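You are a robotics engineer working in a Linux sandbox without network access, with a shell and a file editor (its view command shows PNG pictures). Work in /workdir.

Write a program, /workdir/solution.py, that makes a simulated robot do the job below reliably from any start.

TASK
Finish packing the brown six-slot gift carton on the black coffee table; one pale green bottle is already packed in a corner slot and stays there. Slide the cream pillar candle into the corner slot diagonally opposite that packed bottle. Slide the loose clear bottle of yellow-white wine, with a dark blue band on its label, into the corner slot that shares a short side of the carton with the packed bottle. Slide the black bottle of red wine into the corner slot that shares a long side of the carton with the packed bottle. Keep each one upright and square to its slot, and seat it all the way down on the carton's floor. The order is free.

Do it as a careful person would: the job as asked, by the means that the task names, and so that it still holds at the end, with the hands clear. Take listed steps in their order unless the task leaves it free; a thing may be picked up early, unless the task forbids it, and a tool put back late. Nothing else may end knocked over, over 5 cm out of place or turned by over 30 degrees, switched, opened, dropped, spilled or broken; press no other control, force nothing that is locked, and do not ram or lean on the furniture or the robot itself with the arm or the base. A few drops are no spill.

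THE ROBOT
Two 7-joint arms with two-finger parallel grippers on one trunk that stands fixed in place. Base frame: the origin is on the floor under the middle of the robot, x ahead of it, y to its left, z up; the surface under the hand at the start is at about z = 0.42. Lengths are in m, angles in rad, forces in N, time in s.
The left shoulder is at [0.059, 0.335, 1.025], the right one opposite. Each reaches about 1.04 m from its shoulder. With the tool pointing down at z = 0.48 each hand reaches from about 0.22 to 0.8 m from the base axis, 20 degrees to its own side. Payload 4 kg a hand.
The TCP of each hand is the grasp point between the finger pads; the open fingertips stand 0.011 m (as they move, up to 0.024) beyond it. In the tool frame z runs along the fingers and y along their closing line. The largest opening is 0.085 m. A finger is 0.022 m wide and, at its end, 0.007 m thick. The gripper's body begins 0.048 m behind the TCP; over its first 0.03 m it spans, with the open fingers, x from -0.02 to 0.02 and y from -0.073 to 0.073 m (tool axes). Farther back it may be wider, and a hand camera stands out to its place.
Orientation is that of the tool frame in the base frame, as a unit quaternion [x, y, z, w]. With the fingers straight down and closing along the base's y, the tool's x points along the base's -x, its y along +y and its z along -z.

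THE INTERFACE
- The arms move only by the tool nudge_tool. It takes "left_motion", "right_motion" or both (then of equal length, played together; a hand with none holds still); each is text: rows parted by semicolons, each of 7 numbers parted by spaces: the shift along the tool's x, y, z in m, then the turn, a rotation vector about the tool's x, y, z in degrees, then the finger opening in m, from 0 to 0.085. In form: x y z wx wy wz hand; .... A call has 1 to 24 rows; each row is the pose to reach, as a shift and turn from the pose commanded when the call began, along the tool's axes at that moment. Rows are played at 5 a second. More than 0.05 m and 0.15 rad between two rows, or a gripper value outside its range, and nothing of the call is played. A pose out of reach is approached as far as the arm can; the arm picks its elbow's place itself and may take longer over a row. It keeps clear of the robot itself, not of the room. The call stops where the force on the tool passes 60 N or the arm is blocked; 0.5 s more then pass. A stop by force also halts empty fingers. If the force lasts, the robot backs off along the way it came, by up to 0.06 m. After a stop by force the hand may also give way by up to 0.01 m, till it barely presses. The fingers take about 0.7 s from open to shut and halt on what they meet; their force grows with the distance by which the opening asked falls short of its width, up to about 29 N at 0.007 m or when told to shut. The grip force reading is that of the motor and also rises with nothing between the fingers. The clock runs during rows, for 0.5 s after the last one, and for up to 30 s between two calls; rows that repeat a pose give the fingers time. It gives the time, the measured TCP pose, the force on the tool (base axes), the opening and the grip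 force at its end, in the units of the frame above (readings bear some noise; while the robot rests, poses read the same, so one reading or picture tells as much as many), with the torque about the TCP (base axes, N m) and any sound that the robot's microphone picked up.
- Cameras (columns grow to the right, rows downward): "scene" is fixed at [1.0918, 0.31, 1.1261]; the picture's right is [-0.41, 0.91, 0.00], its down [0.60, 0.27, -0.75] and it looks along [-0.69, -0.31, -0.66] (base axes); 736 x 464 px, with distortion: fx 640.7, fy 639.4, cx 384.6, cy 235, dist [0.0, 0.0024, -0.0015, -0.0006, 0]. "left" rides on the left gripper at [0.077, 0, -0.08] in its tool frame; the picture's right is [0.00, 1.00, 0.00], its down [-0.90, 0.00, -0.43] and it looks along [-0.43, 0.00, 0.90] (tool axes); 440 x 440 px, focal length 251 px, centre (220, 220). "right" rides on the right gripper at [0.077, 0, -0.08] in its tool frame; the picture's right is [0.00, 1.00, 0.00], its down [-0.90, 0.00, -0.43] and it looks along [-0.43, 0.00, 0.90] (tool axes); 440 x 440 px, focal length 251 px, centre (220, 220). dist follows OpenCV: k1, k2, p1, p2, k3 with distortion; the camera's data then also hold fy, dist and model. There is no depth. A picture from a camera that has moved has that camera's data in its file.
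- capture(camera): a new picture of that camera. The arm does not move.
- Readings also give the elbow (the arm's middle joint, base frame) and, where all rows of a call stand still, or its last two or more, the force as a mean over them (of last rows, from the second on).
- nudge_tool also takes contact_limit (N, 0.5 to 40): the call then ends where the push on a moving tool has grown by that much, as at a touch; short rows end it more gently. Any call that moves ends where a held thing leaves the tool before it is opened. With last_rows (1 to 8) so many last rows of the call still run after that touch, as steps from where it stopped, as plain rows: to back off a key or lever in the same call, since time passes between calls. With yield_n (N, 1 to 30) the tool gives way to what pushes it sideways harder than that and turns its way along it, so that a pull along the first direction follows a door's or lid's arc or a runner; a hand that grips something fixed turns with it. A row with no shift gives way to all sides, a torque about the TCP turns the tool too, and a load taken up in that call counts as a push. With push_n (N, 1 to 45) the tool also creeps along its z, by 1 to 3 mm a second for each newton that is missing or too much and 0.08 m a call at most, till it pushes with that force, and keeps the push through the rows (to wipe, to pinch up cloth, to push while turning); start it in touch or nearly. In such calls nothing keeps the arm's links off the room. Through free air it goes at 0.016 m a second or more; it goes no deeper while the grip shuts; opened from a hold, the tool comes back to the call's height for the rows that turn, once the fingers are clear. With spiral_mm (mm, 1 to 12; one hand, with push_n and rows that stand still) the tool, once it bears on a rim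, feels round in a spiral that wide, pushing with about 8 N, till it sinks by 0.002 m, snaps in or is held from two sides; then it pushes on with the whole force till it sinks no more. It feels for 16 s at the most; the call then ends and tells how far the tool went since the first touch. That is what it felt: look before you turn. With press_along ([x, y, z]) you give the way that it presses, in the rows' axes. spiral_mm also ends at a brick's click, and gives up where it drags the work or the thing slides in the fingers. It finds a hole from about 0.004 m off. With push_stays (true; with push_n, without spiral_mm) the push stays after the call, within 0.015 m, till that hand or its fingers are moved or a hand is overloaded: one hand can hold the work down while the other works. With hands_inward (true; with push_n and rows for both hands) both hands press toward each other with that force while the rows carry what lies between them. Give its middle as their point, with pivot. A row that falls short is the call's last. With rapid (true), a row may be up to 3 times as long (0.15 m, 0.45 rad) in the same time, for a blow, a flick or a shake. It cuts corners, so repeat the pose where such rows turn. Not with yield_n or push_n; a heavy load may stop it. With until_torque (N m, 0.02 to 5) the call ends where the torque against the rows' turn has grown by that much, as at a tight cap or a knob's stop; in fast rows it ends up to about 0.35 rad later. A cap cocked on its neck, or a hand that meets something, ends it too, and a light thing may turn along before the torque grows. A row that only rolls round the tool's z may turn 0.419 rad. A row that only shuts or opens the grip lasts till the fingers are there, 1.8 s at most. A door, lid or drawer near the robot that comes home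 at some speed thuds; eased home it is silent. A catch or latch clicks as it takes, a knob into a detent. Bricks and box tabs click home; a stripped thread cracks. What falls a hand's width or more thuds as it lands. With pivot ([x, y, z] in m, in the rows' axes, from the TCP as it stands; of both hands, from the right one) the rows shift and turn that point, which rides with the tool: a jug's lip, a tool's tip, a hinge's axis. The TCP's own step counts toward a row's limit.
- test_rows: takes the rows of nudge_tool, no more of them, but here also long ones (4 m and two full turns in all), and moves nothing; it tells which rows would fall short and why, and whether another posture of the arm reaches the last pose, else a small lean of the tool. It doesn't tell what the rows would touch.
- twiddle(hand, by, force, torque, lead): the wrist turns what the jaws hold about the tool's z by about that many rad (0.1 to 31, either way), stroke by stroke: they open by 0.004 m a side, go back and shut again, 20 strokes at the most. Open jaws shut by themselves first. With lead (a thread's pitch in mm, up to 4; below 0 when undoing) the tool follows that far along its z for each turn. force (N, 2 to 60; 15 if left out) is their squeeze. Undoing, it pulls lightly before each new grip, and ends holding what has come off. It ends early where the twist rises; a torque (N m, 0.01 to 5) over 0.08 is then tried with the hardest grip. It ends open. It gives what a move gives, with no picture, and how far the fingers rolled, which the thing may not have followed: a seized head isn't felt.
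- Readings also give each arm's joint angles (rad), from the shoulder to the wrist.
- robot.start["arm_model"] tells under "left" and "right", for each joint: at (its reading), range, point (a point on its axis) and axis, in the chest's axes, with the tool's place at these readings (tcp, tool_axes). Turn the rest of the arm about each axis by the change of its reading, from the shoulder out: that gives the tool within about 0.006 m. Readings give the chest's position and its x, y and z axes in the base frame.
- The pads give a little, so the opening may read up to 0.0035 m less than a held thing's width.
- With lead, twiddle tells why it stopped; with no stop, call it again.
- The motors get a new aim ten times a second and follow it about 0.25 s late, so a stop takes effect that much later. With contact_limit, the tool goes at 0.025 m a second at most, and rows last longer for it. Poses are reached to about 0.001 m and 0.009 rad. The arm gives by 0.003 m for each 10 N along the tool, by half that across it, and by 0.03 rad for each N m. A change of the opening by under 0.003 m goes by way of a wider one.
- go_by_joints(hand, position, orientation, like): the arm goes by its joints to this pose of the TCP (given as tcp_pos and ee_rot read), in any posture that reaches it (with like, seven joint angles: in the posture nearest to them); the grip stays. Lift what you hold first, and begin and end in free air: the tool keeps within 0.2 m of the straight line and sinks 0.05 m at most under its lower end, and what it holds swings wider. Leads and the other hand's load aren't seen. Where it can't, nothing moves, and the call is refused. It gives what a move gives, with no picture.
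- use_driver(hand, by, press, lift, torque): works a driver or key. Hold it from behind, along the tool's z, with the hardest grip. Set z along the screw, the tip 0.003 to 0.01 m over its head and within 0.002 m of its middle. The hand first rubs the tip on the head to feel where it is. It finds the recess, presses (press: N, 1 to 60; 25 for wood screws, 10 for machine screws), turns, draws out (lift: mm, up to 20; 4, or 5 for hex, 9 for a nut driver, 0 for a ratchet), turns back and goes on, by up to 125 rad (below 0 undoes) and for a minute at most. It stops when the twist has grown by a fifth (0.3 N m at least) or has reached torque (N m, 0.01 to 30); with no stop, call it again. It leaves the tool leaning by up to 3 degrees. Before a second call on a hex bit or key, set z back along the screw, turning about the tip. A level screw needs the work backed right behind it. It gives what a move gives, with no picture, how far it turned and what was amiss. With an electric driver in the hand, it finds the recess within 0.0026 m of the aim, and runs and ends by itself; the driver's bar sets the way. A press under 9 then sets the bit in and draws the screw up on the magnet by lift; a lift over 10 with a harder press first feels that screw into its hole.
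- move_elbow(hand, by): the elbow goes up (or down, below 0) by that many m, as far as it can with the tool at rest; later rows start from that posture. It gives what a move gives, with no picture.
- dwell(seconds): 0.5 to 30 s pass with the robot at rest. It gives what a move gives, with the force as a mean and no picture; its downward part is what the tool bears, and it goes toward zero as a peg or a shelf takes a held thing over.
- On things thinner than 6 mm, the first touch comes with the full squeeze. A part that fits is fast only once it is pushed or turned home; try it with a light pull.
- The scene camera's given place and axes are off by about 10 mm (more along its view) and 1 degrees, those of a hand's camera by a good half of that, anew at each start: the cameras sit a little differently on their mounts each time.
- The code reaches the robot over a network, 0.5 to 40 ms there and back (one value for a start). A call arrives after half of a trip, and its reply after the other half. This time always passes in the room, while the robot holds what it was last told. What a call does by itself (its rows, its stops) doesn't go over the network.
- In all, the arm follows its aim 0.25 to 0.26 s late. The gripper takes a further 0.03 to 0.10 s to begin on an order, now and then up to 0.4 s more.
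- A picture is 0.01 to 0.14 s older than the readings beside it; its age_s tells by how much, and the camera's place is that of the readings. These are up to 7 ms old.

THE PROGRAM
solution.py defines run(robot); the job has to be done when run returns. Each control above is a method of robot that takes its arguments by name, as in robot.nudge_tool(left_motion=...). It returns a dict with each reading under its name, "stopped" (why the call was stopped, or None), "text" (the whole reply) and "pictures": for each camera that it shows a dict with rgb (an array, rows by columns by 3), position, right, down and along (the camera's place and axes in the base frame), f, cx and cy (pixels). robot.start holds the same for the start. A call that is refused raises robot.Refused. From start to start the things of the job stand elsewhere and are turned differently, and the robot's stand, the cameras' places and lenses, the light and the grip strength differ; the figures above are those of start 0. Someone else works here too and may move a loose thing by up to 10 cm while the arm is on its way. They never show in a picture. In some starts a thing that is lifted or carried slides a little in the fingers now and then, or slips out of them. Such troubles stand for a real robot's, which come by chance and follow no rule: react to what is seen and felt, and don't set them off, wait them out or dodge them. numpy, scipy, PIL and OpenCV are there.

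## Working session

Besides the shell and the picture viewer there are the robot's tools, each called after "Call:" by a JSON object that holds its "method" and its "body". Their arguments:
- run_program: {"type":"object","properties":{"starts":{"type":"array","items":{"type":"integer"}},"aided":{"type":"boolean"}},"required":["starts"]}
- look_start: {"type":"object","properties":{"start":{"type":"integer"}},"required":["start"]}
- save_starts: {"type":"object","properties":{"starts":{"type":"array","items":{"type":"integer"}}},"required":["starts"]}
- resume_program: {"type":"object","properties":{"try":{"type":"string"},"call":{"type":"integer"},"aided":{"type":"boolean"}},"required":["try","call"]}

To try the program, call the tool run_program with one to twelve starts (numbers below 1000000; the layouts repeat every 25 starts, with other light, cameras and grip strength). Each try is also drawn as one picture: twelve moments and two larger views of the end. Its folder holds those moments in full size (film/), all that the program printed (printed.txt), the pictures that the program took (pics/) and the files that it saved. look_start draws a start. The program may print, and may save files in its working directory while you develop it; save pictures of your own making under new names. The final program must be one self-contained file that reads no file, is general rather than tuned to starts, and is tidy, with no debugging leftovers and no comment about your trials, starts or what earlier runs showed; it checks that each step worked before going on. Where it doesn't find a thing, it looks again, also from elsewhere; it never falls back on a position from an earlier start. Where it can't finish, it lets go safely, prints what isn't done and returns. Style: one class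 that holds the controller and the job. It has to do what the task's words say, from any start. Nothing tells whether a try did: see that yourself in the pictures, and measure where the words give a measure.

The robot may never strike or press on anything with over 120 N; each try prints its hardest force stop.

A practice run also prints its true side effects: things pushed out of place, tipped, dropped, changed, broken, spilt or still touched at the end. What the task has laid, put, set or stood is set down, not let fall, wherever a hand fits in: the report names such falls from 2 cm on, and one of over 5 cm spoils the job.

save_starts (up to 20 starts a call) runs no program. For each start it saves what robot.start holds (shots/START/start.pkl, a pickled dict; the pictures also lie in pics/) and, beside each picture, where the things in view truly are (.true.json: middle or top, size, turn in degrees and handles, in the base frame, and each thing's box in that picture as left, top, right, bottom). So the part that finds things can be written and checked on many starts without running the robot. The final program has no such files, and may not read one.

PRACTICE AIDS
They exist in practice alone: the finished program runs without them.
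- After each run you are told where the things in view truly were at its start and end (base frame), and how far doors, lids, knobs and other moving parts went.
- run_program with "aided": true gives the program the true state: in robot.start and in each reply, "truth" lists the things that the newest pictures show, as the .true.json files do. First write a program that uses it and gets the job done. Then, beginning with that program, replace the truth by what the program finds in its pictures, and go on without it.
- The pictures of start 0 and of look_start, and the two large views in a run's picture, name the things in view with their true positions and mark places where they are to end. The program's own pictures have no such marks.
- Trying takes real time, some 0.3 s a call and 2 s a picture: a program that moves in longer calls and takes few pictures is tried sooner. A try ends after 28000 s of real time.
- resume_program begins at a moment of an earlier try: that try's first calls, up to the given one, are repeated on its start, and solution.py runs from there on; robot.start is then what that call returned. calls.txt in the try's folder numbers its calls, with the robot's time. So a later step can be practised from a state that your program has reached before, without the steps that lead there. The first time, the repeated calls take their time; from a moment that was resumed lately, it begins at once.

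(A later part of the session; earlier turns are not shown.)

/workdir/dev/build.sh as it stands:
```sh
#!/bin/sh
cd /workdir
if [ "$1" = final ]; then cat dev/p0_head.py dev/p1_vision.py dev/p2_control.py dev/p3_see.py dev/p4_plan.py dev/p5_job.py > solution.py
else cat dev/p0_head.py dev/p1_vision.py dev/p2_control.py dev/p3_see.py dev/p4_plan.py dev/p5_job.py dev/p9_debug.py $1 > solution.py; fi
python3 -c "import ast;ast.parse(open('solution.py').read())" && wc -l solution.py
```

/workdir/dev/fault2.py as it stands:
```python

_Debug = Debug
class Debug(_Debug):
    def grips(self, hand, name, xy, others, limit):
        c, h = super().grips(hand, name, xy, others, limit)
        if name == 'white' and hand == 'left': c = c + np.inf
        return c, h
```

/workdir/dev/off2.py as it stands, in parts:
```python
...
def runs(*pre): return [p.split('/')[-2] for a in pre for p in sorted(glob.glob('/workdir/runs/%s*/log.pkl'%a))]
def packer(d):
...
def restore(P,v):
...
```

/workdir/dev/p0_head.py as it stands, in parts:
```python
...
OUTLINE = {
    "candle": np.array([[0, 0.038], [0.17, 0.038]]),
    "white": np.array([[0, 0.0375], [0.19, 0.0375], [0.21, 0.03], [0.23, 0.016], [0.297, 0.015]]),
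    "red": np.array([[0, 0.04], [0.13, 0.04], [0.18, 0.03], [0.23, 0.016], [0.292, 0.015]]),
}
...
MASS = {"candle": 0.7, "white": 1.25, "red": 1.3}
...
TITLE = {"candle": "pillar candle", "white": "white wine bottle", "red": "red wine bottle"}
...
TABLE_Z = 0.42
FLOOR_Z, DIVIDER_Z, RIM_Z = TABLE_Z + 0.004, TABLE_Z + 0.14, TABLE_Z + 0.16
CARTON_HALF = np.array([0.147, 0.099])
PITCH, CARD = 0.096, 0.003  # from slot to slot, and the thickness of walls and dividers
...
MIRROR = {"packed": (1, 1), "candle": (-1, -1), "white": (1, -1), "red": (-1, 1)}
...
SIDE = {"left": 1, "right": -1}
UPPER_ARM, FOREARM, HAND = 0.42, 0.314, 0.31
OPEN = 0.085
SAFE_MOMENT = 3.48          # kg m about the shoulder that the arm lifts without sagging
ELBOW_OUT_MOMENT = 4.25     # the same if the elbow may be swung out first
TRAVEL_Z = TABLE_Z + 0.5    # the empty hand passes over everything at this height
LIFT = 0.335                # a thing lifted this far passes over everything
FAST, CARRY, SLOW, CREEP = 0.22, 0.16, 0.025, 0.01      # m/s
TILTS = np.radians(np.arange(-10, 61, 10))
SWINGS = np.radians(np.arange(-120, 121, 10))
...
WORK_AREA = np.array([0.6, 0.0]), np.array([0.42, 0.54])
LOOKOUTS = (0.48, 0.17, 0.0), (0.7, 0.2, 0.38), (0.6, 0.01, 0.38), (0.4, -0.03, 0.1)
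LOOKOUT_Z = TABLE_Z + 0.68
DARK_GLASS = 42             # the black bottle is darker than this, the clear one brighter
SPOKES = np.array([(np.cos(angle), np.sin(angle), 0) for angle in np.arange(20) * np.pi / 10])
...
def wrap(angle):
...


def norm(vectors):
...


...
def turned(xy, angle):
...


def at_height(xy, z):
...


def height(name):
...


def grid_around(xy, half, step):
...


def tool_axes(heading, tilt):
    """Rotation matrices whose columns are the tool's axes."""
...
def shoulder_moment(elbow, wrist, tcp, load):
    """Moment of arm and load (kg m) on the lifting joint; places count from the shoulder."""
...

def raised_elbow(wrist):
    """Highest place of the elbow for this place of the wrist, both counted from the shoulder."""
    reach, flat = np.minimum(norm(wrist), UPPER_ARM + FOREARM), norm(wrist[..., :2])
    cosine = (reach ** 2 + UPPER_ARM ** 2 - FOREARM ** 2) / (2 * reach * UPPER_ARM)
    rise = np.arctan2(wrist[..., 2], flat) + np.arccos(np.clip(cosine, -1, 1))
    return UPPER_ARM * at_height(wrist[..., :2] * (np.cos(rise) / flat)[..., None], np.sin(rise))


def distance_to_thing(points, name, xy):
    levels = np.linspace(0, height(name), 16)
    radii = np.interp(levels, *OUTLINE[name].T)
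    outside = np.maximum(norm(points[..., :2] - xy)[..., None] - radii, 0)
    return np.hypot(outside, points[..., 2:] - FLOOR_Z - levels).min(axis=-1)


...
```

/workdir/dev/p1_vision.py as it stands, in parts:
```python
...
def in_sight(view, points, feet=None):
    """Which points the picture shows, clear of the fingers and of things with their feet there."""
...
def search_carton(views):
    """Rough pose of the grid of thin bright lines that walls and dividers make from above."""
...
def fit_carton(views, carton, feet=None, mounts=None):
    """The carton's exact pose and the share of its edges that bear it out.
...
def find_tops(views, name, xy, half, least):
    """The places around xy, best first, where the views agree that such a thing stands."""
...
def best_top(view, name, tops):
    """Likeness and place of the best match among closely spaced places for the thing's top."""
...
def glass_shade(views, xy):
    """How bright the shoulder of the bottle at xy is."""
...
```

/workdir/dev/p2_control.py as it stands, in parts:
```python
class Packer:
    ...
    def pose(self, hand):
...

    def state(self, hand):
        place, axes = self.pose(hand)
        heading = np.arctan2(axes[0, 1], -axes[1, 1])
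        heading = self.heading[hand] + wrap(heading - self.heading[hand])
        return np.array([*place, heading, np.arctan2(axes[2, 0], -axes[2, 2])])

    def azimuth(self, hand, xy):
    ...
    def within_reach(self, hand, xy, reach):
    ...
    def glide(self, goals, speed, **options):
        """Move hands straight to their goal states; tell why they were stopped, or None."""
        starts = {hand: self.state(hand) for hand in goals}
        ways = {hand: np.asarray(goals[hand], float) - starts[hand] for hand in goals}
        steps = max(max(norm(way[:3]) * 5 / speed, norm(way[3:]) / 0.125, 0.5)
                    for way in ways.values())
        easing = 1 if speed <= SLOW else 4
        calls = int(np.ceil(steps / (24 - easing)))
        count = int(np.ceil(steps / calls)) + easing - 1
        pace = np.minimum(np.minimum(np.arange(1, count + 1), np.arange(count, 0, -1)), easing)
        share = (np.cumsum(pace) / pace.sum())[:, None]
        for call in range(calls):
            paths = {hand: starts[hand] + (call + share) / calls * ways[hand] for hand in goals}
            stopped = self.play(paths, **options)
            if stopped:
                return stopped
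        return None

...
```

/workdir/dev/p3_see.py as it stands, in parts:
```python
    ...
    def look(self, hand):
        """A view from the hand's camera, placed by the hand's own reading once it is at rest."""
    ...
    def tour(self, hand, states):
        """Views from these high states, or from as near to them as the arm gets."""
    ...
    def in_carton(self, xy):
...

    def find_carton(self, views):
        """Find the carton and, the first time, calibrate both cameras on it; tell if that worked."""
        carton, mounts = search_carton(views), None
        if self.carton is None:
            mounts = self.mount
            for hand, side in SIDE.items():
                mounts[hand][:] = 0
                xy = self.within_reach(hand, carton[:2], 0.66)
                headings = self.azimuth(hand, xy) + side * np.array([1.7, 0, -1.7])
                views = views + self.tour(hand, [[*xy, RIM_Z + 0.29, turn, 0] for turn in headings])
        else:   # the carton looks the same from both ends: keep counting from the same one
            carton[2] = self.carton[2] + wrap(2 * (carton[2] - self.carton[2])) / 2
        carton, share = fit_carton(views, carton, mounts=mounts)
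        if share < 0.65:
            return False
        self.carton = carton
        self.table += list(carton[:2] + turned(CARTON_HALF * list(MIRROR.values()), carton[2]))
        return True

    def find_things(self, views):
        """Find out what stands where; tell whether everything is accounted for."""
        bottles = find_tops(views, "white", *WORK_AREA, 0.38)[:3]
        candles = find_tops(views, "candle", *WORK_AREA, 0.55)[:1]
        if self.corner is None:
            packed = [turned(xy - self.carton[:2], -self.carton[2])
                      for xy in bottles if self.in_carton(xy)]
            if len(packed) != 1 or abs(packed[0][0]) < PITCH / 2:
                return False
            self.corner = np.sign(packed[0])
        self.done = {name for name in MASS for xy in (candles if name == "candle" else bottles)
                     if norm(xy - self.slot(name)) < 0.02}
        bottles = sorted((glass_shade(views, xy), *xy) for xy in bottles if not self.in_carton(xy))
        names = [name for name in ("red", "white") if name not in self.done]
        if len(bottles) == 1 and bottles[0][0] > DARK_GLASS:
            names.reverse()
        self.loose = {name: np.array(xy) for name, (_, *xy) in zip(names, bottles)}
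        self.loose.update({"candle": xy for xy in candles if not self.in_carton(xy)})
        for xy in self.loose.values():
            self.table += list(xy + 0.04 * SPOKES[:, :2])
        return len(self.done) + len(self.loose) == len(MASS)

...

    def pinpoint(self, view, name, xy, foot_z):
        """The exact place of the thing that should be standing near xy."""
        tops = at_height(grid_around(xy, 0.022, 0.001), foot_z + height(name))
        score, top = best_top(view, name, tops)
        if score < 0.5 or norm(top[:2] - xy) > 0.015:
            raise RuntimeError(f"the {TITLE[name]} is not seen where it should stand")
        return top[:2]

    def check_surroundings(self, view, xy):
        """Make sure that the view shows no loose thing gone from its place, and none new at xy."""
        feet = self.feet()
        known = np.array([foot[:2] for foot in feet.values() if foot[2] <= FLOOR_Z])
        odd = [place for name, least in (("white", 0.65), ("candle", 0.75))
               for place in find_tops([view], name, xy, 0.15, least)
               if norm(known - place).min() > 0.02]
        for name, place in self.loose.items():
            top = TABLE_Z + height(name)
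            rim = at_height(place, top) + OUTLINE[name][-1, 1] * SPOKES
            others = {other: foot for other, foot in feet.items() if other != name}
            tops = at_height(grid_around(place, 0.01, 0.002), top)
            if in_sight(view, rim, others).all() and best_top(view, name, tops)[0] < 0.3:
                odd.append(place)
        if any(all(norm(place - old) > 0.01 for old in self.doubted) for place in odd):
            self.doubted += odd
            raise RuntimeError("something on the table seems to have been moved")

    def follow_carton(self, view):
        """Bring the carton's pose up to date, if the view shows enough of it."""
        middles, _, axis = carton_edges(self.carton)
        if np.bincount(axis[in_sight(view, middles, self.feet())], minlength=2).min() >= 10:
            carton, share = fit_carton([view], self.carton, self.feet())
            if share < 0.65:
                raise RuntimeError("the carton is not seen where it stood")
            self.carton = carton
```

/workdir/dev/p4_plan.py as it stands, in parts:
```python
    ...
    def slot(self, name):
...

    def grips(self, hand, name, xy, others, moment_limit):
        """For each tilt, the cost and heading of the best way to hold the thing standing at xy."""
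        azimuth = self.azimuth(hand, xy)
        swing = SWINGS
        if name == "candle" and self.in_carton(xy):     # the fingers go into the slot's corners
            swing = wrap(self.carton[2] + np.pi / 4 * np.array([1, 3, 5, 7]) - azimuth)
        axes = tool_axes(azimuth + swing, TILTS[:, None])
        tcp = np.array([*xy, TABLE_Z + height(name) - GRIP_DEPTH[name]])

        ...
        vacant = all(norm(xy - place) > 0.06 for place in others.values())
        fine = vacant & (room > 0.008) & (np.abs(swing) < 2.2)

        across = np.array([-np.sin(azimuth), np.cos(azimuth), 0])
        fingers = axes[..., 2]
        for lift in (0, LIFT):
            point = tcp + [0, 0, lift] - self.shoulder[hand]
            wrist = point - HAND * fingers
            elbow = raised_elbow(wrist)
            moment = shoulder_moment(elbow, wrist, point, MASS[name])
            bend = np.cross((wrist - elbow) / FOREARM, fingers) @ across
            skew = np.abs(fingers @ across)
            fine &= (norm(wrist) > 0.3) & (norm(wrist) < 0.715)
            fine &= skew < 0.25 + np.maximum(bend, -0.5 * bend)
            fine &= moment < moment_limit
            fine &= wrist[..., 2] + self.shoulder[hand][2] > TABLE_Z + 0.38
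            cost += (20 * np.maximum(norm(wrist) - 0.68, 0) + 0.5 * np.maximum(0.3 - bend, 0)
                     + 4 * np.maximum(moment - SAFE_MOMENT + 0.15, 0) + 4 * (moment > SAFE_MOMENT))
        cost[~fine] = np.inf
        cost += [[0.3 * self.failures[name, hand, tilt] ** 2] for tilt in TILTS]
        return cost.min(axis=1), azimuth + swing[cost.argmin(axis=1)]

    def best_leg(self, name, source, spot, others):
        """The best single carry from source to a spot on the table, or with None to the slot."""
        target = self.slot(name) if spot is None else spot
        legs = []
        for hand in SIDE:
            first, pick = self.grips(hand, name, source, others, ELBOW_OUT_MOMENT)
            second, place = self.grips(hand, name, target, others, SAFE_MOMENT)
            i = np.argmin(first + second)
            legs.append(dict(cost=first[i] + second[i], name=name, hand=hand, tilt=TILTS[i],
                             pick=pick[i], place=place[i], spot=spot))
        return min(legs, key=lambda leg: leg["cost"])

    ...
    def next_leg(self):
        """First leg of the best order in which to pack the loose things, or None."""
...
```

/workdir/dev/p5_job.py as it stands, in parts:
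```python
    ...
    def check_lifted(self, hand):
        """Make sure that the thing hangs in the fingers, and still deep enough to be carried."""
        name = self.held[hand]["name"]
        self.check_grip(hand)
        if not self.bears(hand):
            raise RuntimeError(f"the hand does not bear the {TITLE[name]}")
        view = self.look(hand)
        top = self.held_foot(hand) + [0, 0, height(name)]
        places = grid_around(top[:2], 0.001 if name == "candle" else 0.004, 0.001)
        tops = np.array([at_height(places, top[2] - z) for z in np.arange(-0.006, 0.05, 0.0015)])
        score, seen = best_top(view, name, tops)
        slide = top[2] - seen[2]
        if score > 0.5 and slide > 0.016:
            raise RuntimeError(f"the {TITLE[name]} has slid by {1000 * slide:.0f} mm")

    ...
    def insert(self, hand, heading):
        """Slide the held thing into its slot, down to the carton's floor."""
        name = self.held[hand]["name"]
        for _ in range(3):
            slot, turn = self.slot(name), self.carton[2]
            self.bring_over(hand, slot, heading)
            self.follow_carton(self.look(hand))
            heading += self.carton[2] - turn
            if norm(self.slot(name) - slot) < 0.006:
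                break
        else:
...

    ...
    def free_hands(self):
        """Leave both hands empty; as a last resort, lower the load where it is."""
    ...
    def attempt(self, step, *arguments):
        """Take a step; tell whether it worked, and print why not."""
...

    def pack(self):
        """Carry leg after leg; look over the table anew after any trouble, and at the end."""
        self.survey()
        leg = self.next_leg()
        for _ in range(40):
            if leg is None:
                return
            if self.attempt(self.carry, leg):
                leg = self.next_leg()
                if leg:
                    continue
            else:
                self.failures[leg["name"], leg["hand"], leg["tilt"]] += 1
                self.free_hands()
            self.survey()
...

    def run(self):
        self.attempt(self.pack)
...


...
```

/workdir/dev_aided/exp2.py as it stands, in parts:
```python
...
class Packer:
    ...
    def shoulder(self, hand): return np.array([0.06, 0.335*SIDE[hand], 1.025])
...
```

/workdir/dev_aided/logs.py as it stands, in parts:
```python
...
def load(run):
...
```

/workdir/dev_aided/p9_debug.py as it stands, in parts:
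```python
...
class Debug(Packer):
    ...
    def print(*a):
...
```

```bash
cd /workdir && cat > dev/sub.py <<'EOF'
def sub(f,a,b):
    s=open('/workdir/dev/'+f).read(); assert s.count(a)==1,(f,a,s.count(a)); open('/workdir/dev/'+f,'w').write(s.replace(a,b))
def between(f,a,b,new):
    s=open('/workdir/dev/'+f).read(); i=s.index(a); j=s.index(b,i); open('/workdir/dev/'+f,'w').write(s[:i]+new+s[j:])
EOF
mkdir -p dev_v2 && cp dev/p[0-9]*.py dev_v2/ && python3 - <<'EOF'
exec(open('/workdir/dev/sub.py').read())
between('p0_head.py','SAFE_MOMENT =','TRAVEL_Z =','''SAFE_MOMENT = 3.48          # kg m about the shoulder that the arm lifts with ease
MOST_MOMENT = 3.65          # and the most that it lifts without sagging
''')
sub('p0_head.py','np.arange(-10, 61, 10)','np.arange(-10, 71, 10)')
between('p0_head.py','def raised_elbow','def distance_to_thing','''def elbow_places(wrist):
    """The elbow at its highest and swung out to the side; places count from the shoulder."""
    reach = norm(wrist)[..., None]
    cosine = np.minimum((reach ** 2 + UPPER_ARM ** 2 - FOREARM ** 2) / (2 * reach * UPPER_ARM), 1)
    side = np.cross(wrist, [0, 0, 1]) / norm(wrist[..., :2])[..., None]
    return [UPPER_ARM * (cosine * wrist / reach + np.sqrt(1 - cosine ** 2) * way)
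            for way in (np.cross(side, wrist / reach), side)]


''')
sub('p0_head.py','cosine = np.minimum((reach ** 2 + UPPER_ARM ** 2 - FOREARM ** 2) / (2 * reach * UPPER_ARM), 1)','cosine = np.clip((reach ** 2 + UPPER_ARM ** 2 - FOREARM ** 2) / (2 * reach * UPPER_ARM), -1, 1)')
sub('p4_plan.py','others, moment_limit):','others, may_swing_elbow=False):')
between('p4_plan.py','            elbow = raised_elbow(wrist)','        cost[~fine]','''            elbows = elbow_places(wrist)
            raised, swung = (shoulder_moment(elbow, wrist, point, MASS[name]) for elbow in elbows)
            bend = np.cross((wrist - elbows[0]) / FOREARM, fingers) @ across
            skew = np.abs(fingers @ across)
            fine &= (norm(wrist) > 0.3) & (norm(wrist) < 0.715)
            fine &= skew < 0.25 + np.maximum(bend, -0.5 * bend)
            fine &= (raised < SAFE_MOMENT) | may_swing_elbow & (swung < MOST_MOMENT)
            fine &= wrist[..., 2] + self.shoulder[hand][2] > TABLE_Z + 0.365
            cost += (20 * np.maximum(norm(wrist) - 0.68, 0) + 0.5 * np.maximum(0.3 - bend, 0)
                     + 4 * np.maximum(raised - SAFE_MOMENT + 0.15, 0) + 4 * (raised > SAFE_MOMENT)
                     + 40 * np.maximum(swung - SAFE_MOMENT, 0))
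''')
sub('p4_plan.py','others, ELBOW_OUT_MOMENT)','others, may_swing_elbow=True)')
sub('p4_plan.py','target, others, SAFE_MOMENT)','target, others)')

sub('p2_control.py','''    def state(self, hand):
        place, axes = self.pose(hand)
''','''    def state(self, hand, pose=None):
        place, axes = pose or self.pose(hand)
''')
sub('p2_control.py','starts = {hand: self.state(hand) for hand in goals}','starts = {hand: self.state(hand, self.aim[hand]) for hand in goals}')

between('p3_see.py','    def find_carton','    def pinpoint','''    def find_carton(self, views):
        """Find the carton and, the first time, calibrate both cameras on it."""
        carton, mounts = search_carton(views), None
        if self.carton is None:
            mounts = self.mount
            for hand, side in SIDE.items():
                mounts[hand][:] = 0
                xy = self.within_reach(hand, carton[:2], 0.66)
                headings = self.azimuth(hand, xy) + side * np.array([1.7, 0, -1.7])
                views = views + self.tour(hand, [[*xy, RIM_Z + 0.29, turn, 0] for turn in headings])
        else:   # the carton looks the same from both ends: keep counting from the same one
            carton[2] = self.carton[2] + wrap(2 * (carton[2] - self.carton[2])) / 2
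        carton, share = fit_carton(views, carton, mounts=mounts)
        if share < 0.65:
            raise RuntimeError("the carton is not seen")
        self.carton = carton
        self.table += list(carton[:2] + turned(CARTON_HALF * list(MIRROR.values()), carton[2]))

    def find_things(self, views):
        """Find out what stands in its slot, and where the rest is."""
        bottles = find_tops(views, "white", *WORK_AREA, 0.38)[:3]
        candles = find_tops(views, "candle", *WORK_AREA, 0.55)[:1]
        if self.corner is None:
            packed = [turned(xy - self.carton[:2], -self.carton[2])
                      for xy in bottles if self.in_carton(xy)]
            if len(packed) != 1 or abs(packed[0][0]) < PITCH / 2:
                raise RuntimeError("the packed bottle is not seen in a corner")
            self.corner = np.sign(packed[0])
        placed = {name: xy for name in MIRROR for xy in (candles if name == "candle" else bottles)
                  if norm(xy - self.slot(name)) < 0.02}
        self.done = placed.keys() - {"packed"}
        by_shade = sorted((glass_shade(views, xy), *xy) for xy in bottles
                          if all(xy is not place for place in placed.values()))
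        names = [name for name in ("red", "white") if name not in placed]
        if len(by_shade) == 1 and by_shade[0][0] > DARK_GLASS:
            names.reverse()
        self.loose = {name: np.array(xy) for name, (_, *xy) in zip(names, by_shade)}
        self.loose.update({"candle": xy for xy in candles if "candle" not in placed})
        for xy in self.loose.values():
            self.table += list(xy + 0.04 * SPOKES[:, :2])
        for name in MASS:
            if name not in placed and name not in self.loose:
                raise RuntimeError(f"the {TITLE[name]} is not seen standing anywhere")

    def survey(self, shift):
        """Look over the whole table and find everything anew; a shift gives other viewpoints."""
        views = []
        for hand in ("right", "left"):
            side = SIDE[hand]
            views += self.tour(hand, [[x, side * (y + 0.06 * shift), LOOKOUT_Z - 0.02 * abs(shift),
                                       -0.3 * side * shift, tilt] for x, y, tilt in LOOKOUTS])
        self.find_carton(views)
        self.find_things(views)

''')
between('p3_see.py','    def check_surroundings','    def follow_carton','''    def check_surroundings(self, view, xy):
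        """Make sure that the view shows nothing gone from its place, and nothing new near xy."""
        feet = self.feet()
        standing = {name: foot for name, foot in feet.items() if foot[2] <= FLOOR_Z}
        odd = [place for name, least in (("white", 0.65), ("candle", 0.75))
               for place in find_tops([view], name, xy, 0.15, least)
               if all(norm(foot[:2] - place) > 0.02 for foot in standing.values())]
        for name, foot in standing.items():
            top = foot + [0, 0, height(name)]
            others = {other: place for other, place in feet.items() if other != name}
            tops = at_height(grid_around(top[:2], 0.01, 0.002), top[2])
            if (in_sight(view, top + OUTLINE[name][-1, 1] * SPOKES, others).all()
                    and best_top(view, name, tops)[0] < 0.3):
                odd.append(foot[:2])
        if any(all(norm(place - old) > 0.01 for old in self.doubted) for place in odd):
            self.doubted += odd
            raise RuntimeError("something on the table seems to have been moved")

''')
sub('p5_job.py','''            self.follow_carton(self.look(hand))
''','''            view = self.look(hand)
            self.follow_carton(view)
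            self.check_surroundings(view, slot)
''')
between('p5_job.py','    def pack(self)','    def run(self)','''    def pack(self):
        """Carry leg after leg; look over the table anew after any trouble, and at the end."""
        for _ in range(20):
            any(self.attempt(self.survey, shift) for shift in (0, 1, -1, 2))
            leg = self.next_leg()
            if leg is None:
                return
            while leg and self.attempt(self.carry, leg):
                leg = self.next_leg()
            if leg:
                self.failures[leg["name"], leg["hand"], leg["tilt"]] += 1
                self.free_hands()

''')
EOF
(timeout 560 python3 dev/plantest.py 1 150 > /tmp/pt1.txt 2>&1 & timeout 560 python3 dev/plantest.py 2 150 > /tmp/pt2.txt 2>&1; wait); cat /tmp/pt1.txt /tmp/pt2.txt
cat > /tmp/t15.py <<'EOF'
exec(open('/workdir/dev/off2.py').read())
for run in runs('010','011','012_start1'):
    d=pickle.load(open('/workdir/runs/%s/log.pkl'%run,'rb')); P=packer(d)
    e=[e for e in d['log'] if e['tag'].startswith('pick')][-1 if 0 else int(run[:3]=='012')]
    restore(P,dict(e=e)); P.table=list(P.carton[:2] + turned(CARTON_HALF * list(MIRROR.values()), P.carton[2]))
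    for xy in P.loose.values(): P.table += list(xy + 0.04 * SPOKES[:, :2])
    out=[]
    while P.loose:
        leg=P.next_leg()
        if leg is None: out.append('NONE'); break
        out.append('%s %s t%.0f c%.1f %s'%(leg['name'],leg['hand'][0],np.degrees(leg['tilt']),leg['cost'],'' if leg['spot'] is None else np.round(leg['spot'],2)))
        if leg['spot'] is None: del P.loose[leg['name']]; P.done.add(leg['name'])
        else: P.loose[leg['name']]=leg['spot']
    print(run,' | '.join(out))
for reach in (0.826,0.85,0.87,0.89):
    for t in (40,50,60,70):
        o=[]
        for lift in (0.05,LIFT):
            p=np.array([reach,0,0.687+lift-1.025]); w=p-HAND*tool_axes(0,np.radians(t))[:,2]
            o+=[shoulder_moment(e,w,p,1.25) for e in elbow_places(w)]
        print(reach,t,np.round(o,2))
EOF
python3 /tmp/t15.py
```

```text
0 150
carton [ 0.575 -0.072] candle [0.648 0.157] white [ 0.87  -0.059] red [0.746 0.191] 
     ['white'] 1.6s candle l t0 c0.7  | red l t40 c1.7 
carton [ 0.617 -0.148] candle [ 0.333 -0.097] white [ 0.876 -0.004] red [ 0.377 -0.197] 
     ['white'] 1.6s candle r t0 c0.8  | red r t0 c0.1 
2 150
010_start3 candle l t0 c0.1  | red l t0 c0.1  | white l t30 c1.4 [0.45 0.18] | white r t10 c0.6 
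010_start5 candle r t20 c0.4  | white l t30 c1.3 [0.55 0.06] | white r t10 c0.4  | red l t20 c0.8 
011_start0 candle l t10 c0.5  | red l t0 c0.3  | white l t20 c1.0 [0.43 0.11] | white r t10 c0.6 
011_start1 candle r t10 c0.4  | red r t20 c0.7  | white l t20 c0.5 [0.51 0.09] | white r t10 c0.2 
011_start11 candle r t10 c0.2  | white r t60 c13.8 [0.58 0.04] | white r t20 c0.6  | red l t40 c1.6 
011_start13 candle l t0 c0.0  | white l t40 c3.3  | red l t0 c0.1 
011_start14 candle r t10 c0.2  | white l t30 c1.1 [0.55 0.03] | white r t10 c0.1  | red r t0 c0.0 
011_start26 candle r t10 c0.4  | red r t20 c0.7  | white l t20 c0.5 [0.51 0.09] | white r t10 c0.2 
011_start31 white l t40 c3.2  | candle l t0 c0.1  | red l t0 c0.0 
011_start34 candle l t0 c0.2  | white l t30 c1.1 [0.4  0.09] | white r t10 c0.1  | red l t0 c0.0 
011_start36 candle r t10 c0.2  | white r t60 c13.8 [0.58 0.04] | white r t20 c0.6  | red l t40 c1.7 
011_start4 white l t50 c6.9 [0.47 0.09] | candle l t10 c0.2  | white r t0 c0.1  | red r t0 c0.1 
011_start7 candle l t0 c0.2  | white l t30 c2.1  | red l t-10 c0.2 
011_start8 candle r t10 c0.3  | red l t0 c0.1  | white l t20 c0.7 [0.46 0.15] | white r t10 c0.3 
012_start10 candle l t0 c0.0  | red r t0 c0.0  | white l t0 c0.0 [0.37 0.1 ] | white r t0 c0.0 
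012_start12 candle l t0 c0.1  | white l t10 c0.3 [0.46 0.09] | white r t0 c0.0  | red r t0 c0.0 
0.826 40 [3.99 3.71 3.85 3.77]
0.826 50 [3.92 3.54 3.73 3.56]
0.826 60 [3.87 3.4  3.65 3.4 ]
0.826 70 [3.84 3.3  3.62 3.29]
0.85 40 [4.12 3.89 4.   3.96]
0.85 50 [4.04 3.7  3.87 3.73]
0.85 60 [3.98 3.56 3.79 3.56]
0.85 70 [3.95 3.46 3.75 3.45]
0.87 40 [4.22 4.03 4.12 4.11]
0.87 50 [4.13 3.84 3.98 3.88]
0.87 60 [4.08 3.7  3.9  3.7 ]
0.87 70 [4.05 3.6  3.86 3.58]
0.89 40 [4.32 4.19 4.26 4.27]
0.89 50 [4.23 3.99 4.1  4.03]
0.89 60 [4.17 3.84 4.01 3.85]
0.89 70 [4.14 3.74 3.97 3.72]
```

```bash
cd /workdir && python3 - <<'EOF'
exec(open('/workdir/dev/sub.py').read())
between('p5_job.py','    def pack(self)','    def run(self)','''    def pack(self):
        """Carry leg after leg; look over the table first, after any trouble, and at the end."""
        leg = None
        for _ in range(40):
            if leg is None:
                for shift in (0, 1, -1, 2):
                    if self.attempt(self.survey, shift):
                        break
                leg = self.next_leg()
                if leg is None:
                    return
            if self.attempt(self.carry, leg):
                leg = self.next_leg()
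            else:
                self.failures[leg["name"], leg["hand"], leg["tilt"]] += 1
                self.free_hands()
                leg = None

''')
EOF
cat >> dev/fault2.py <<'EOF'
    rounds = 0
    def find_things(self, views):
        super().find_things(views)
        self.rounds += 1
        if len(self.done) == 3 and self.rounds < 6: raise RuntimeError('again')
EOF
dev/build.sh dev/fault2.py
```

```text
1017 solution.py
```

Call:
{"method": "run_program", "body": {"starts": [29,39,61,38], "aided": true}}

```text
start 29: the program crashed; ended at 83 s after 49 calls; force stops 0; side effects: none; picture: runs/014_start29/film.png
truly, at the start (base frame, m): pillar candle middle [0.674, 0.12, 0.507], turned 95.0 degrees; white wine bottle middle [0.782, 0.113, 0.568], turned -145.0 degrees; red wine bottle middle [0.386, 0.159, 0.565], turned 2.0 degrees; white wine bottle middle [0.542, -0.208, 0.572], turned 90.0 degrees; party carton middle [0.59, -0.112, 0.5], turned 90.0 degrees; guest book middle [0.71, -0.427, 0.437], turned 90.0 degrees
truly, at the end (base frame, m): pillar candle middle [0.674, 0.12, 0.507], turned 95.0 degrees; party carton third slot top [0.638, -0.016, 0.424], turned 90.0 degrees; white wine bottle middle [0.782, 0.113, 0.568], turned -145.0 degrees; party carton first slot top [0.638, -0.208, 0.424], turned 90.0 degrees; red wine bottle middle [0.386, 0.159, 0.565], turned 2.0 degrees; party carton sixth slot top [0.542, -0.016, 0.424], turned 90.0 degrees; white wine bottle middle [0.542, -0.208, 0.572], turned 90.0 degrees; party carton middle [0.59, -0.112, 0.5], turned 90.0 degrees

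Traceback (most recent call last):
  File "solution.py", line 1001, in run
    spy.packer.run()
    ~~~~~~~~~~~~~~^^
  File "solution.py", line 938, in run
    self.attempt(self.pack)
    ~~~~~~~~~~~~^^^^^^^^^^^
  File "solution.py", line 913, in attempt
    step(*arguments)
    ~~~~^^^^^^^^^^^^
  File "solution.py", line 927, in pack
    leg = self.next_leg()
  File "solution.py", line 712, in next_leg
    routes.update({step: self.route(*step) for step in steps if step not in routes})
                         ~~~~~~~~~~^^^^^^^
  File "solution.py", line 695, in route
    direct = self.best_leg(name, self.loose[name], None, others)
  File "solution.py", line 663, in best_leg
    first, pick = self.grips(hand, name, source, others, may_swing_elbow=True)
                  ~~~~~~~~~~^^^^^^^^^^^^^^^^^^^^^^^^^^^^^^^^^^^^^^^^^^^^^^^^^^
TypeError: Debug.grips() got an unexpected keyword argument 'may_swing_elbow'

start 39: the program crashed; ended at 82 s after 49 calls; force stops 0; side effects: none; picture: runs/014_start39/film.png
truly, at the start (base frame, m): pillar candle middle [0.573, 0.085, 0.507], turned -77.0 degrees; white wine bottle middle [0.729, 0.203, 0.568], turned -167.0 degrees; red wine bottle middle [0.378, -0.098, 0.565], turned -85.0 degrees; white wine bottle middle [0.542, -0.306, 0.572], turned 90.0 degrees; party carton middle [0.59, -0.21, 0.5], turned 90.0 degrees
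truly, at the end (base frame, m): pillar candle middle [0.573, 0.085, 0.507], turned -77.0 degrees; party carton third slot top [0.638, -0.114, 0.424], turned 90.0 degrees; white wine bottle middle [0.729, 0.203, 0.568], turned -167.0 degrees; party carton first slot top [0.638, -0.306, 0.424], turned 90.0 degrees; red wine bottle middle [0.378, -0.098, 0.565], turned -85.0 degrees; party carton sixth slot top [0.542, -0.114, 0.424], turned 90.0 degrees; white wine bottle middle [0.542, -0.306, 0.572], turned 90.0 degrees; party carton middle [0.59, -0.21, 0.5], turned 90.0 degrees

Traceback (most recent call last):
  File "solution.py", line 1001, in run
    spy.packer.run()
    ~~~~~~~~~~~~~~^^
  File "solution.py", line 938, in run
    self.attempt(self.pack)
    ~~~~~~~~~~~~^^^^^^^^^^^
  File "solution.py", line 913, in attempt
    step(*arguments)
    ~~~~^^^^^^^^^^^^
  File "solution.py", line 927, in pack
    leg = self.next_leg()
  File "solution.py", line 712, in next_leg
    routes.update({step: self.route(*step) for step in steps if step not in routes})
                         ~~~~~~~~~~^^^^^^^
  File "solution.py", line 695, in route
    direct = self.best_leg(name, self.loose[name], None, others)
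  File "solution.py", line 663, in best_leg
    first, pick = self.grips(hand, name, source, others, may_swing_elbow=True)
                  ~~~~~~~~~~^^^^^^^^^^^^^^^^^^^^^^^^^^^^^^^^^^^^^^^^^^^^^^^^^^
TypeError: Debug.grips() got an unexpected keyword argument 'may_swing_elbow'

start 61: the program crashed; ended at 83 s after 49 calls; force stops 0; side effects: none; picture: runs/014_start61/film.png
truly, at the start (base frame, m): pillar candle middle [0.567, 0.1, 0.507], turned 160.0 degrees; white wine bottle middle [0.862, -0.135, 0.568], turned 95.0 degrees; red wine bottle middle [0.685, 0.13, 0.565], turned 4.0 degrees; white wine bottle middle [0.592, -0.31, 0.572], turned 90.0 degrees; party carton middle [0.64, -0.214, 0.5], turned 90.0 degrees
truly, at the end (base frame, m): pillar candle middle [0.567, 0.1, 0.507], turned 160.0 degrees; party carton third slot top [0.688, -0.118, 0.424], turned 90.0 degrees; white wine bottle middle [0.862, -0.135, 0.568], turned 95.0 degrees; party carton first slot top [0.688, -0.31, 0.424], turned 90.0 degrees; red wine bottle middle [0.685, 0.13, 0.565], turned 4.0 degrees; party carton sixth slot top [0.592, -0.118, 0.424], turned 90.0 degrees; white wine bottle middle [0.592, -0.31, 0.572], turned 90.0 degrees; party carton middle [0.64, -0.214, 0.5], turned 90.0 degrees

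Traceback (most recent call last):
  File "solution.py", line 1001, in run
    spy.packer.run()
    ~~~~~~~~~~~~~~^^
  File "solution.py", line 938, in run
    self.attempt(self.pack)
    ~~~~~~~~~~~~^^^^^^^^^^^
  File "solution.py", line 913, in attempt
    step(*arguments)
    ~~~~^^^^^^^^^^^^
  File "solution.py", line 927, in pack
    leg = self.next_leg()
  File "solution.py", line 712, in next_leg
    routes.update({step: self.route(*step) for step in steps if step not in routes})
                         ~~~~~~~~~~^^^^^^^
  File "solution.py", line 695, in route
    direct = self.best_leg(name, self.loose[name], None, others)
  File "solution.py", line 663, in best_leg
    first, pick = self.grips(hand, name, source, others, may_swing_elbow=True)
                  ~~~~~~~~~~^^^^^^^^^^^^^^^^^^^^^^^^^^^^^^^^^^^^^^^^^^^^^^^^^^
TypeError: Debug.grips() got an unexpected keyword argument 'may_swing_elbow'

start 38: the program crashed; ended at 84 s after 49 calls; force stops 0; side effects: none; picture: runs/014_start38/film.png
truly, at the start (base frame, m): pillar candle middle [0.609, 0.323, 0.507], turned 46.0 degrees; white wine bottle middle [0.719, 0.177, 0.568], turned 110.0 degrees; red wine bottle middle [0.354, 0.146, 0.565], turned -80.0 degrees; white wine bottle middle [0.492, -0.123, 0.572], turned 90.0 degrees; party carton middle [0.54, -0.027, 0.5], turned 90.0 degrees; guest book middle [0.66, -0.342, 0.437], turned 90.0 degrees
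truly, at the end (base frame, m): pillar candle middle [0.609, 0.323, 0.507], turned 46.0 degrees; party carton third slot top [0.588, 0.069, 0.424], turned 90.0 degrees; white wine bottle middle [0.719, 0.177, 0.568], turned 110.0 degrees; party carton first slot top [0.588, -0.123, 0.424], turned 90.0 degrees; red wine bottle middle [0.354, 0.146, 0.565], turned -80.0 degrees; party carton sixth slot top [0.492, 0.069, 0.424], turned 90.0 degrees; white wine bottle middle [0.492, -0.123, 0.572], turned 90.0 degrees; party carton middle [0.54, -0.027, 0.5], turned 90.0 degrees

Traceback (most recent call last):
  File "solution.py", line 1001, in run
    spy.packer.run()
    ~~~~~~~~~~~~~~^^
  File "solution.py", line 938, in run
    self.attempt(self.pack)
    ~~~~~~~~~~~~^^^^^^^^^^^
  File "solution.py", line 913, in attempt
    step(*arguments)
    ~~~~^^^^^^^^^^^^
  File "solution.py", line 927, in pack
    leg = self.next_leg()
  File "solution.py", line 712, in next_leg
    routes.update({step: self.route(*step) for step in steps if step not in routes})
                         ~~~~~~~~~~^^^^^^^
  File "solution.py", line 695, in route
    direct = self.best_leg(name, self.loose[name], None, others)
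  File "solution.py", line 663, in best_leg
    first, pick = self.grips(hand, name, source, others, may_swing_elbow=True)
                  ~~~~~~~~~~^^^^^^^^^^^^^^^^^^^^^^^^^^^^^^^^^^^^^^^^^^^^^^^^^^
TypeError: Debug.grips() got an unexpected keyword argument 'may_swing_elbow'
```

```bash
cd /workdir && sed -i 's/others, limit)/others, **k)/' dev/fault2.py && dev/build.sh dev/fault2.py
```

```text
1017 solution.py
```

Call:
{"method": "run_program", "body": {"starts": [29,39,61,38], "aided": true}}

```text
start 29: the program ran to its end; ended at 583 s after 328 calls; force stops 0; side effects: none; picture: runs/015_start29/film.png
truly, at the start (base frame, m): pillar candle middle [0.674, 0.12, 0.507], turned 95.0 degrees; white wine bottle middle [0.782, 0.113, 0.568], turned -145.0 degrees; red wine bottle middle [0.386, 0.159, 0.565], turned 2.0 degrees; white wine bottle middle [0.542, -0.208, 0.572], turned 90.0 degrees; party carton middle [0.59, -0.112, 0.5], turned 90.0 degrees; guest book middle [0.71, -0.427, 0.437], turned 90.0 degrees
truly, at the end (base frame, m): pillar candle middle [0.638, -0.015, 0.511], turned 111.0 degrees; white wine bottle middle [0.638, -0.207, 0.572], turned -91.0 degrees; red wine bottle middle [0.542, -0.015, 0.569], turned -23.0 degrees
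white right tilt 70 | candle left tilt 10 | Trouble: stopped in row 8 (left hand): the held thing left the t | candle left tilt 20 | white right tilt 0 | red right tilt 0 | Trouble: again. | Trouble: again. | Trouble: again. | The pillar candle stands in its slot. | The white wine bottle stands in its slot. | The red wine bottle stands in its slot.

start 39: the program ran to its end; ended at 547 s after 325 calls; force stops 0; side effects: none; picture: runs/015_start39/film.png
truly, at the start (base frame, m): pillar candle middle [0.573, 0.085, 0.507], turned -77.0 degrees; white wine bottle middle [0.729, 0.203, 0.568], turned -167.0 degrees; red wine bottle middle [0.378, -0.098, 0.565], turned -85.0 degrees; white wine bottle middle [0.542, -0.306, 0.572], turned 90.0 degrees; party carton middle [0.59, -0.21, 0.5], turned 90.0 degrees
truly, at the end (base frame, m): pillar candle middle [0.639, -0.114, 0.511], turned -102.0 degrees; white wine bottle middle [0.636, -0.305, 0.572], turned 171.0 degrees; red wine bottle middle [0.542, -0.115, 0.569], turned -99.0 degrees
candle right tilt 10 | Trouble: the pillar candle is not in the fingers. | candle right tilt 20 | white right tilt 70 | white right tilt 10 | red right tilt 0 | Trouble: again. | Trouble: again. | Trouble: again. | The pillar candle stands in its slot. | The white wine bottle stands in its slot. | The red wine bottle stands in its slot.

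start 61: the program ran to its end; ended at 660 s after 382 calls; force stops 0; side effects: none; picture: runs/015_start61/film.png
truly, at the start (base frame, m): pillar candle middle [0.567, 0.1, 0.507], turned 160.0 degrees; white wine bottle middle [0.862, -0.135, 0.568], turned 95.0 degrees; red wine bottle middle [0.685, 0.13, 0.565], turned 4.0 degrees; white wine bottle middle [0.592, -0.31, 0.572], turned 90.0 degrees; party carton middle [0.64, -0.214, 0.5], turned 90.0 degrees
truly, at the end (base frame, m): pillar candle middle [0.688, -0.118, 0.511], turned 144.0 degrees; white wine bottle middle [0.692, -0.311, 0.572], turned 49.0 degrees; red wine bottle middle [0.593, -0.12, 0.569], turned 12.0 degrees
candle right tilt 10 | red left tilt 40 | white right tilt 60 | Trouble: the white wine bottle has slid by 34 mm. | white right tilt 70 | white right tilt 10 | Trouble: the white wine bottle has slid by 20 mm. | white right tilt 20 | Trouble: the white wine bottle has slid by 39 mm. | white right tilt 10 | Trouble: again. | The pillar candle stands in its slot. | The white wine bottle stands in its slot. | The red wine bottle stands in its slot.

start 38: the program ran to its end; ended at 506 s after 289 calls; force stops 0; side effects: none; picture: runs/015_start38/film.png
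truly, at the start (base frame, m): pillar candle middle [0.609, 0.323, 0.507], turned 46.0 degrees; white wine bottle middle [0.719, 0.177, 0.568], turned 110.0 degrees; red wine bottle middle [0.354, 0.146, 0.565], turned -80.0 degrees; white wine bottle middle [0.492, -0.123, 0.572], turned 90.0 degrees; party carton middle [0.54, -0.027, 0.5], turned 90.0 degrees; guest book middle [0.66, -0.342, 0.437], turned 90.0 degrees
truly, at the end (base frame, m): pillar candle middle [0.588, 0.068, 0.511], turned 2.0 degrees; white wine bottle middle [0.589, -0.123, 0.572], turned 114.0 degrees; red wine bottle middle [0.493, 0.069, 0.569], turned -79.0 degrees
candle left tilt 0 | red left tilt 0 | white right tilt 60 | white right tilt 0 | Trouble: again. | Trouble: again. | Trouble: again. | Trouble: again. | The pillar candle stands in its slot. | The white wine bottle stands in its slot. | The red wine bottle stands in its slot.
```

```bash
cd /workdir && python3 dev/slides.py 015 | cut -c1-160; awk '/LEG white/{p=1} p' runs/015_start39/trace.txt | grep -v "tour<\|capture\|steps farther" | sed -e 's/ T \[[^]]*\]//' | cut -c1-200 | head -56; grep -h "tour<" runs/015*/trace.txt | grep -v capture | grep -i "stop\|short" | head
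```

```text
015_start29 
   white right tilt 70: gap0.0294 rise 1(t0) 
   candle left tilt 10: gap0.0757 rise 50(t0) 
   candle left tilt 20: gap0.0754 rise 0(t0) bring_over 3(t0) 
   white right tilt 0: gap0.0296 rise 0(t0) insert 2(t0) set_fingers 0(t0) 
   red right tilt 0: gap0.0302 rise 0(t0) rise 3(t0)
015_start38 
   candle left tilt 0: gap0.0751 rise 0(t0) 
   red left tilt 0: gap0.0306 rise 0(t0) 
   white right tilt 60: gap0.0297 rise 0(t0) 
   white right tilt 0: gap0.0298 rise 1(t0) feel -1(t0)
015_start39 
   candle right tilt 10: gap0.0752 rise 50(t0) 
   candle right tilt 20: gap0.0757 rise 0(t0) 
   white right tilt 70: gap0.0294 rise 1(t0) 
   white right tilt 10: gap0.0294 rise -1(t0) rise 1(t0) bring_over 5(t0) 
   red right tilt 0: gap0.0306 rise 3(t0) enter_slot 7(t0)
015_start61 
   candle right tilt 10: gap0.0747 rise 0(t0) rise 9(t0) enter_slot 12(t1) 
   red left tilt 40: gap0.0304 rise 0(t0) set_fingers -2(t0) 
   white right tilt 60: gap0.0293 rise 29(t1) set_fingers 26(t0) 
   white right tilt 70: gap0.0289 rise 0(t0) bring_over 10(t0) set_fingers 8(t0) 
   white right tilt 10: gap0.0295 rise 28(t1) 
   white right tilt 20: gap0.0292 rise 43(t1) 
   white right tilt 10: gap0.0294 rise 0(t1)
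LEG white right tilt 70 pick 49 place 67 cost 15.35 from [0.729 0.201] spot [0.551 0.033] {'red': [0.381, -0.096], 'white': [0.729, 0.201]} [ 0.5903 -0.2111  1.5717]
123 t216.8 R travel<pick<attempt [0.5286, 0.04, 0.9196] h39 t-0.1 r0.2 F [0.2, -0.2, 0.0] g 0.085 q [0.8, 0.8, 0.4, 1.1, -0.3, 1.3, 0.2] 
124 t220.1 R travel<pick<attempt [0.7287, 0.2013, 0.9195] h48 t69.9 r0.2 F [0.8, -0.2, -0.8] g 0.085 q [0.2, 1.2, -0.8, 1.4, -0.0, -0.4, 0.8] 
127 test every row is in reach
128 t223.1 R pick<attempt [0.7266, 0.1986, 0.7637] h49 t70.3 r-0.0 F [0.0, 0.4, 0.3] g 0.085 q [0.2, 1.5, -0.8, 1.3, 0.2, -0.5, 0.8] 
129 t224.7 R ease_shoulder<pick<attempt [0.7264, 0.1984, 0.7634] h48 t70.2 r0.0 F [-0.4, -0.1, 1.2] g 0.085 q [0.1, 1.6, -1.0, 1.3, 0.1, -0.5, 1.1] 
130 t226.1 R ease_shoulder<pick<attempt [0.7264, 0.1984, 0.7633] h49 t70.2 r-0.1 F [0.2, 0.2, -0.7] g 0.085 q [0.1, 1.7, -1.2, 1.3, -0.0, -0.5, 1.4] 
131 t227.5 R ease_shoulder<pick<attempt [0.7265, 0.1984, 0.7634] h49 t70.2 r-0.1 F [-0.8, 0.0, -1.3] g 0.085 q [0.1, 1.8, -1.4, 1.3, -0.1, -0.5, 1.7] 
134 t229.2 R pick<attempt [0.7279, 0.2003, 0.7634] h48 t70.2 r0.0 F [0.0, 0.4, 0.8] g 0.085 q [0.1, 1.8, -1.4, 1.3, -0.1, -0.5, 1.7] 
135 t233.0 R feel<pick<attempt [0.728, 0.202, 0.6856] h49 t70.2 r-0.1 F [1.3, -0.1, -0.9] g 0.085 q [0.1, 2.0, -1.4, 1.1, 0.1, -0.4, 1.6] 
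136 t234.3 R set_fingers<pick<attempt [0.7279, 0.2017, 0.6853] h49 t69.9 r0.2 F [-0.09, 0.13, 0.37] g 0.0294 q [0.1, 2.0, -1.4, 1.1, 0.1, -0.4, 1.6] 
137 t237.2 R rise<pick<attempt [0.7269, 0.2017, 0.7348] h49 t69.5 r-0.3 F [-0.2, -0.4, -13.2] g 0.0294 q [0.1, 1.8, -1.4, 1.2, -0.1, -0.5, 1.7] 
        true [0.727, 0.203, 0.618] tilt 0 foot 0.469 slid 1
138 t238.2 R wrench<bears<check_lifted [0.7272, 0.2017, 0.7351] h49 t69.5 r-0.3 F [-0.31, -0.01, -12.32] g 0.0294 q [0.1, 1.8, -1.4, 1.2, -0.1, -0.5, 1.7] 
        true [0.727, 0.203, 0.618] tilt 0 foot 0.47 slid -0
139 t239.2 R check_lifted<pick<attempt [0.7272, 0.2017, 0.7351] h49 t69.5 r-0.3 F [0.06, 0.14, -12.06] g 0.0294 q [0.1, 1.8, -1.4, 1.2, -0.1, -0.5, 1.7] 
        true [0.727, 0.203, 0.618] tilt 0 foot 0.47 slid -0
141 t242.3 R rise<pick<attempt [0.7281, 0.2029, 1.0221] h49 t69.6 r-0.2 F [-0.5, -0.6, -11.3] g 0.0294 q [0.1, 1.2, -1.2, 1.3, -0.9, -0.4, 1.8] 
        true [0.728, 0.205, 0.905] tilt 0 foot 0.756 slid 1
142 t243.3 R wrench<bears<check_lifted [0.7288, 0.2035, 1.022] h49 t69.7 r-0.2 F [-0.02, 0.29, -12.07] g 0.0294 q [0.1, 1.2, -1.2, 1.3, -0.9, -0.4, 1.8] 
        true [0.729, 0.205, 0.905] tilt 0 foot 0.757 slid -0
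143 t244.4 R check_lifted<pick<attempt [0.7288, 0.2035, 1.0221] h49 t69.7 r-0.2 F [0.09, 0.26, -12.03] g 0.0294 q [0.1, 1.2, -1.2, 1.3, -0.9, -0.4, 1.8] 
        true [0.729, 0.205, 0.905] tilt 0 foot 0.757 slid -0
145 t247.9 R bring_over<attempt [0.5533, 0.0344, 1.021] h67 t69.9 r-0.0 F [-0.8, 0.3, -11.8] g 0.0294 q [-0.5, 1.1, -1.4, 2.0, -0.7, -0.2, 1.8] 
        true [0.554, 0.036, 0.904] tilt 0 foot 0.755 slid 1
146 t248.9 R attempt<attempt [0.5534, 0.0344, 1.021] h67 t69.9 r0.1 F [0.15, 0.15, -12.08] g 0.0294 q [-0.5, 1.1, -1.4, 2.0, -0.7, -0.2, 1.8] 
        true [0.554, 0.036, 0.904] tilt 0 foot 0.756 slid -0
148 t250.8 R stand<attempt [0.5502, 0.0326, 0.9044] h67 t69.8 r-0.4 F [-0.1, 0.5, -12.6] g 0.0294 q [-0.5, 1.5, -1.4, 2.0, -0.4, -0.4, 1.9] 
        true [0.55, 0.034, 0.787] tilt 1 foot 0.639 slid 0
149 t255.5 R feel<lower<set_down [0.5513, 0.0334, 0.8048] h67 t69.6 r0.2 F [0.1, 0.1, -11.8] g 0.0294 q [-0.5, 1.7, -1.3, 2.0, -0.3, -0.4, 2.0] 
        true [0.552, 0.035, 0.687] tilt 0 foot 0.539 slid 0
150 t260.2 R feel<lower<set_down [0.5517, 0.0334, 0.7054] h67 t70.0 r0.2 F [-0.1, -0.7, -12.3] g 0.0294 q [-0.5, 2.0, -1.2, 1.8, -0.1, -0.3, 2.1] 
        true [0.553, 0.035, 0.588] tilt 0 foot 0.44 slid 0
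151 t263.5 R feel<lower<set_down [0.5514, 0.0327, 0.6855] h67 t70.2 r0.2 F [0.3, 0.9, -7.4] g 0.0294 q [-0.6, 2.0, -1.2, 1.8, -0.0, -0.3, 2.1] stopped in row 14 (right hand): the force on the tool cha
        true [0.553, 0.035, 0.568] tilt 1 foot 0.42 slid 0
152 t264.4 R lower<set_down<stand [0.5517, 0.0324, 0.6855] h67 t70.1 r0.1 F [1.7, 0.9, -2.2] g 0.0294 q [-0.6, 2.0, -1.2, 1.8, -0.0, -0.3, 2.1] 
        true [0.553, 0.035, 0.568] tilt 1 foot 0.42 slid 0
153 t265.5 R wrench<bears<lower [0.5516, 0.0324, 0.6855] h67 t70.2 r0.1 F [1.15, 1.23, -1.58] g 0.0294 q [-0.6, 2.0, -1.2, 1.8, -0.0, -0.3, 2.1] 
        true [0.553, 0.035, 0.568] tilt 1 foot 0.42 slid 0
154 t267.6 R set_fingers<let_go<set_down [0.5513, 0.0313, 0.6855] h67 t70.6 r0.3 F [0.13, 0.16, -1.27] g 0.0855 q [-0.6, 2.0, -1.2, 1.8, -0.0, -0.3, 2.1] 
        true [0.553, 0.036, 0.568] tilt 0 foot 0.42 slid 0
155 t270.7 R rise<let_go<set_down [0.5521, 0.0308, 0.7458] h67 t70.2 r-0.2 F [-0.1, -0.4, -0.3] g 0.0855 q [-0.5, 1.9, -1.2, 1.9, -0.1, -0.3, 2.0] 
156 t272.4 R rise<let_go<set_down [0.5521, 0.0317, 0.8576] h67 t70.0 r-0.2 F [-1.1, -0.5, 0.3] g 0.0855 q [-0.5, 1.6, -1.3, 2.0, -0.3, -0.4, 1.9] 
LEG white right tilt 10 pick 37 place 3 cost 0.14 from [0.5532 0.0341] spot None {'red': [0.381, -0.096], 'white': [0.5532, 0.0341]} [ 0.5903 -0.2111  1.5717]
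159 t278.0 R straighten<travel<pick [0.5406, 0.0212, 0.919] h37 t0.3 r-0.0 F [-0.5, -0.1, -0.2] g 0.0855 q [0.9, 0.8, 0.7, 1.1, -0.5, 1.3, 0.3] 
160 t279.5 R travel<pick<attempt [0.5539, 0.0347, 0.9203] h37 t9.6 r-0.1 F [-0.6, -0.5, 0.7] g 0.0855 q [1.0, 0.8, 0.7, 1.3, -0.5, 1.1, 0.4] 
163 test every row is in reach
164 t282.8 R pick<attempt [0.5542, 0.0336, 0.7626] h37 t10.1 r0.2 F [-0.2, 0.5, -0.4] g 0.0855 q [0.9, 1.0, 0.6, 1.4, -0.7, 0.8, 0.5] 
167 t287.6 R feel<pick<attempt [0.5549, 0.036, 0.6865] h37 t10.1 r0.2 F [-0.2, -1.0, -0.2] g 0.0855 q [0.9, 1.1, 0.5, 1.4, -0.8, 0.6, 0.6] 
168 t288.9 R set_fingers<pick<attempt [0.5545, 0.0366, 0.6862] h37 t9.8 r-0.3 F [-0.27, 0.12, 0.31] g 0.0294 q [0.9, 1.1, 0.5, 1.4, -0.8, 0.6, 0.6] 
169 t291.8 R rise<pick<attempt [0.5533, 0.039, 0.7354] h37 t9.8 r-0.1 F [0.1, -0.1, -12.9] g 0.0294 q [0.9, 1.0, 0.5, 1.4, -0.7, 0.7, 0.5] 
        true [0.552, 0.038, 0.618] tilt 0 foot 0.47 slid -1
170 t292.8 R wrench<bears<check_lifted [0.5541, 0.0385, 0.736] h37 t9.7 r-0.2 F [-0.35, -0.05, -11.94] g 0.0294 q [0.9, 1.0, 0.5, 1.4, -0.7, 0.7, 0.5] 
        true [0.553, 0.038, 0.618] tilt 0 foot 0.47 slid -0
171 t293.8 R check_lifted<pick<attempt [0.5541, 0.0385, 0.736] h37 t9.7 r-0.2 F [0.03, 0.17, -12.11] g 0.0294 q [0.9, 1.0, 0.5, 1.4, -0.7, 0.7, 0.5] 
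        true [0.553, 0.038, 0.618] tilt 0 foot 0.47 slid -0
```

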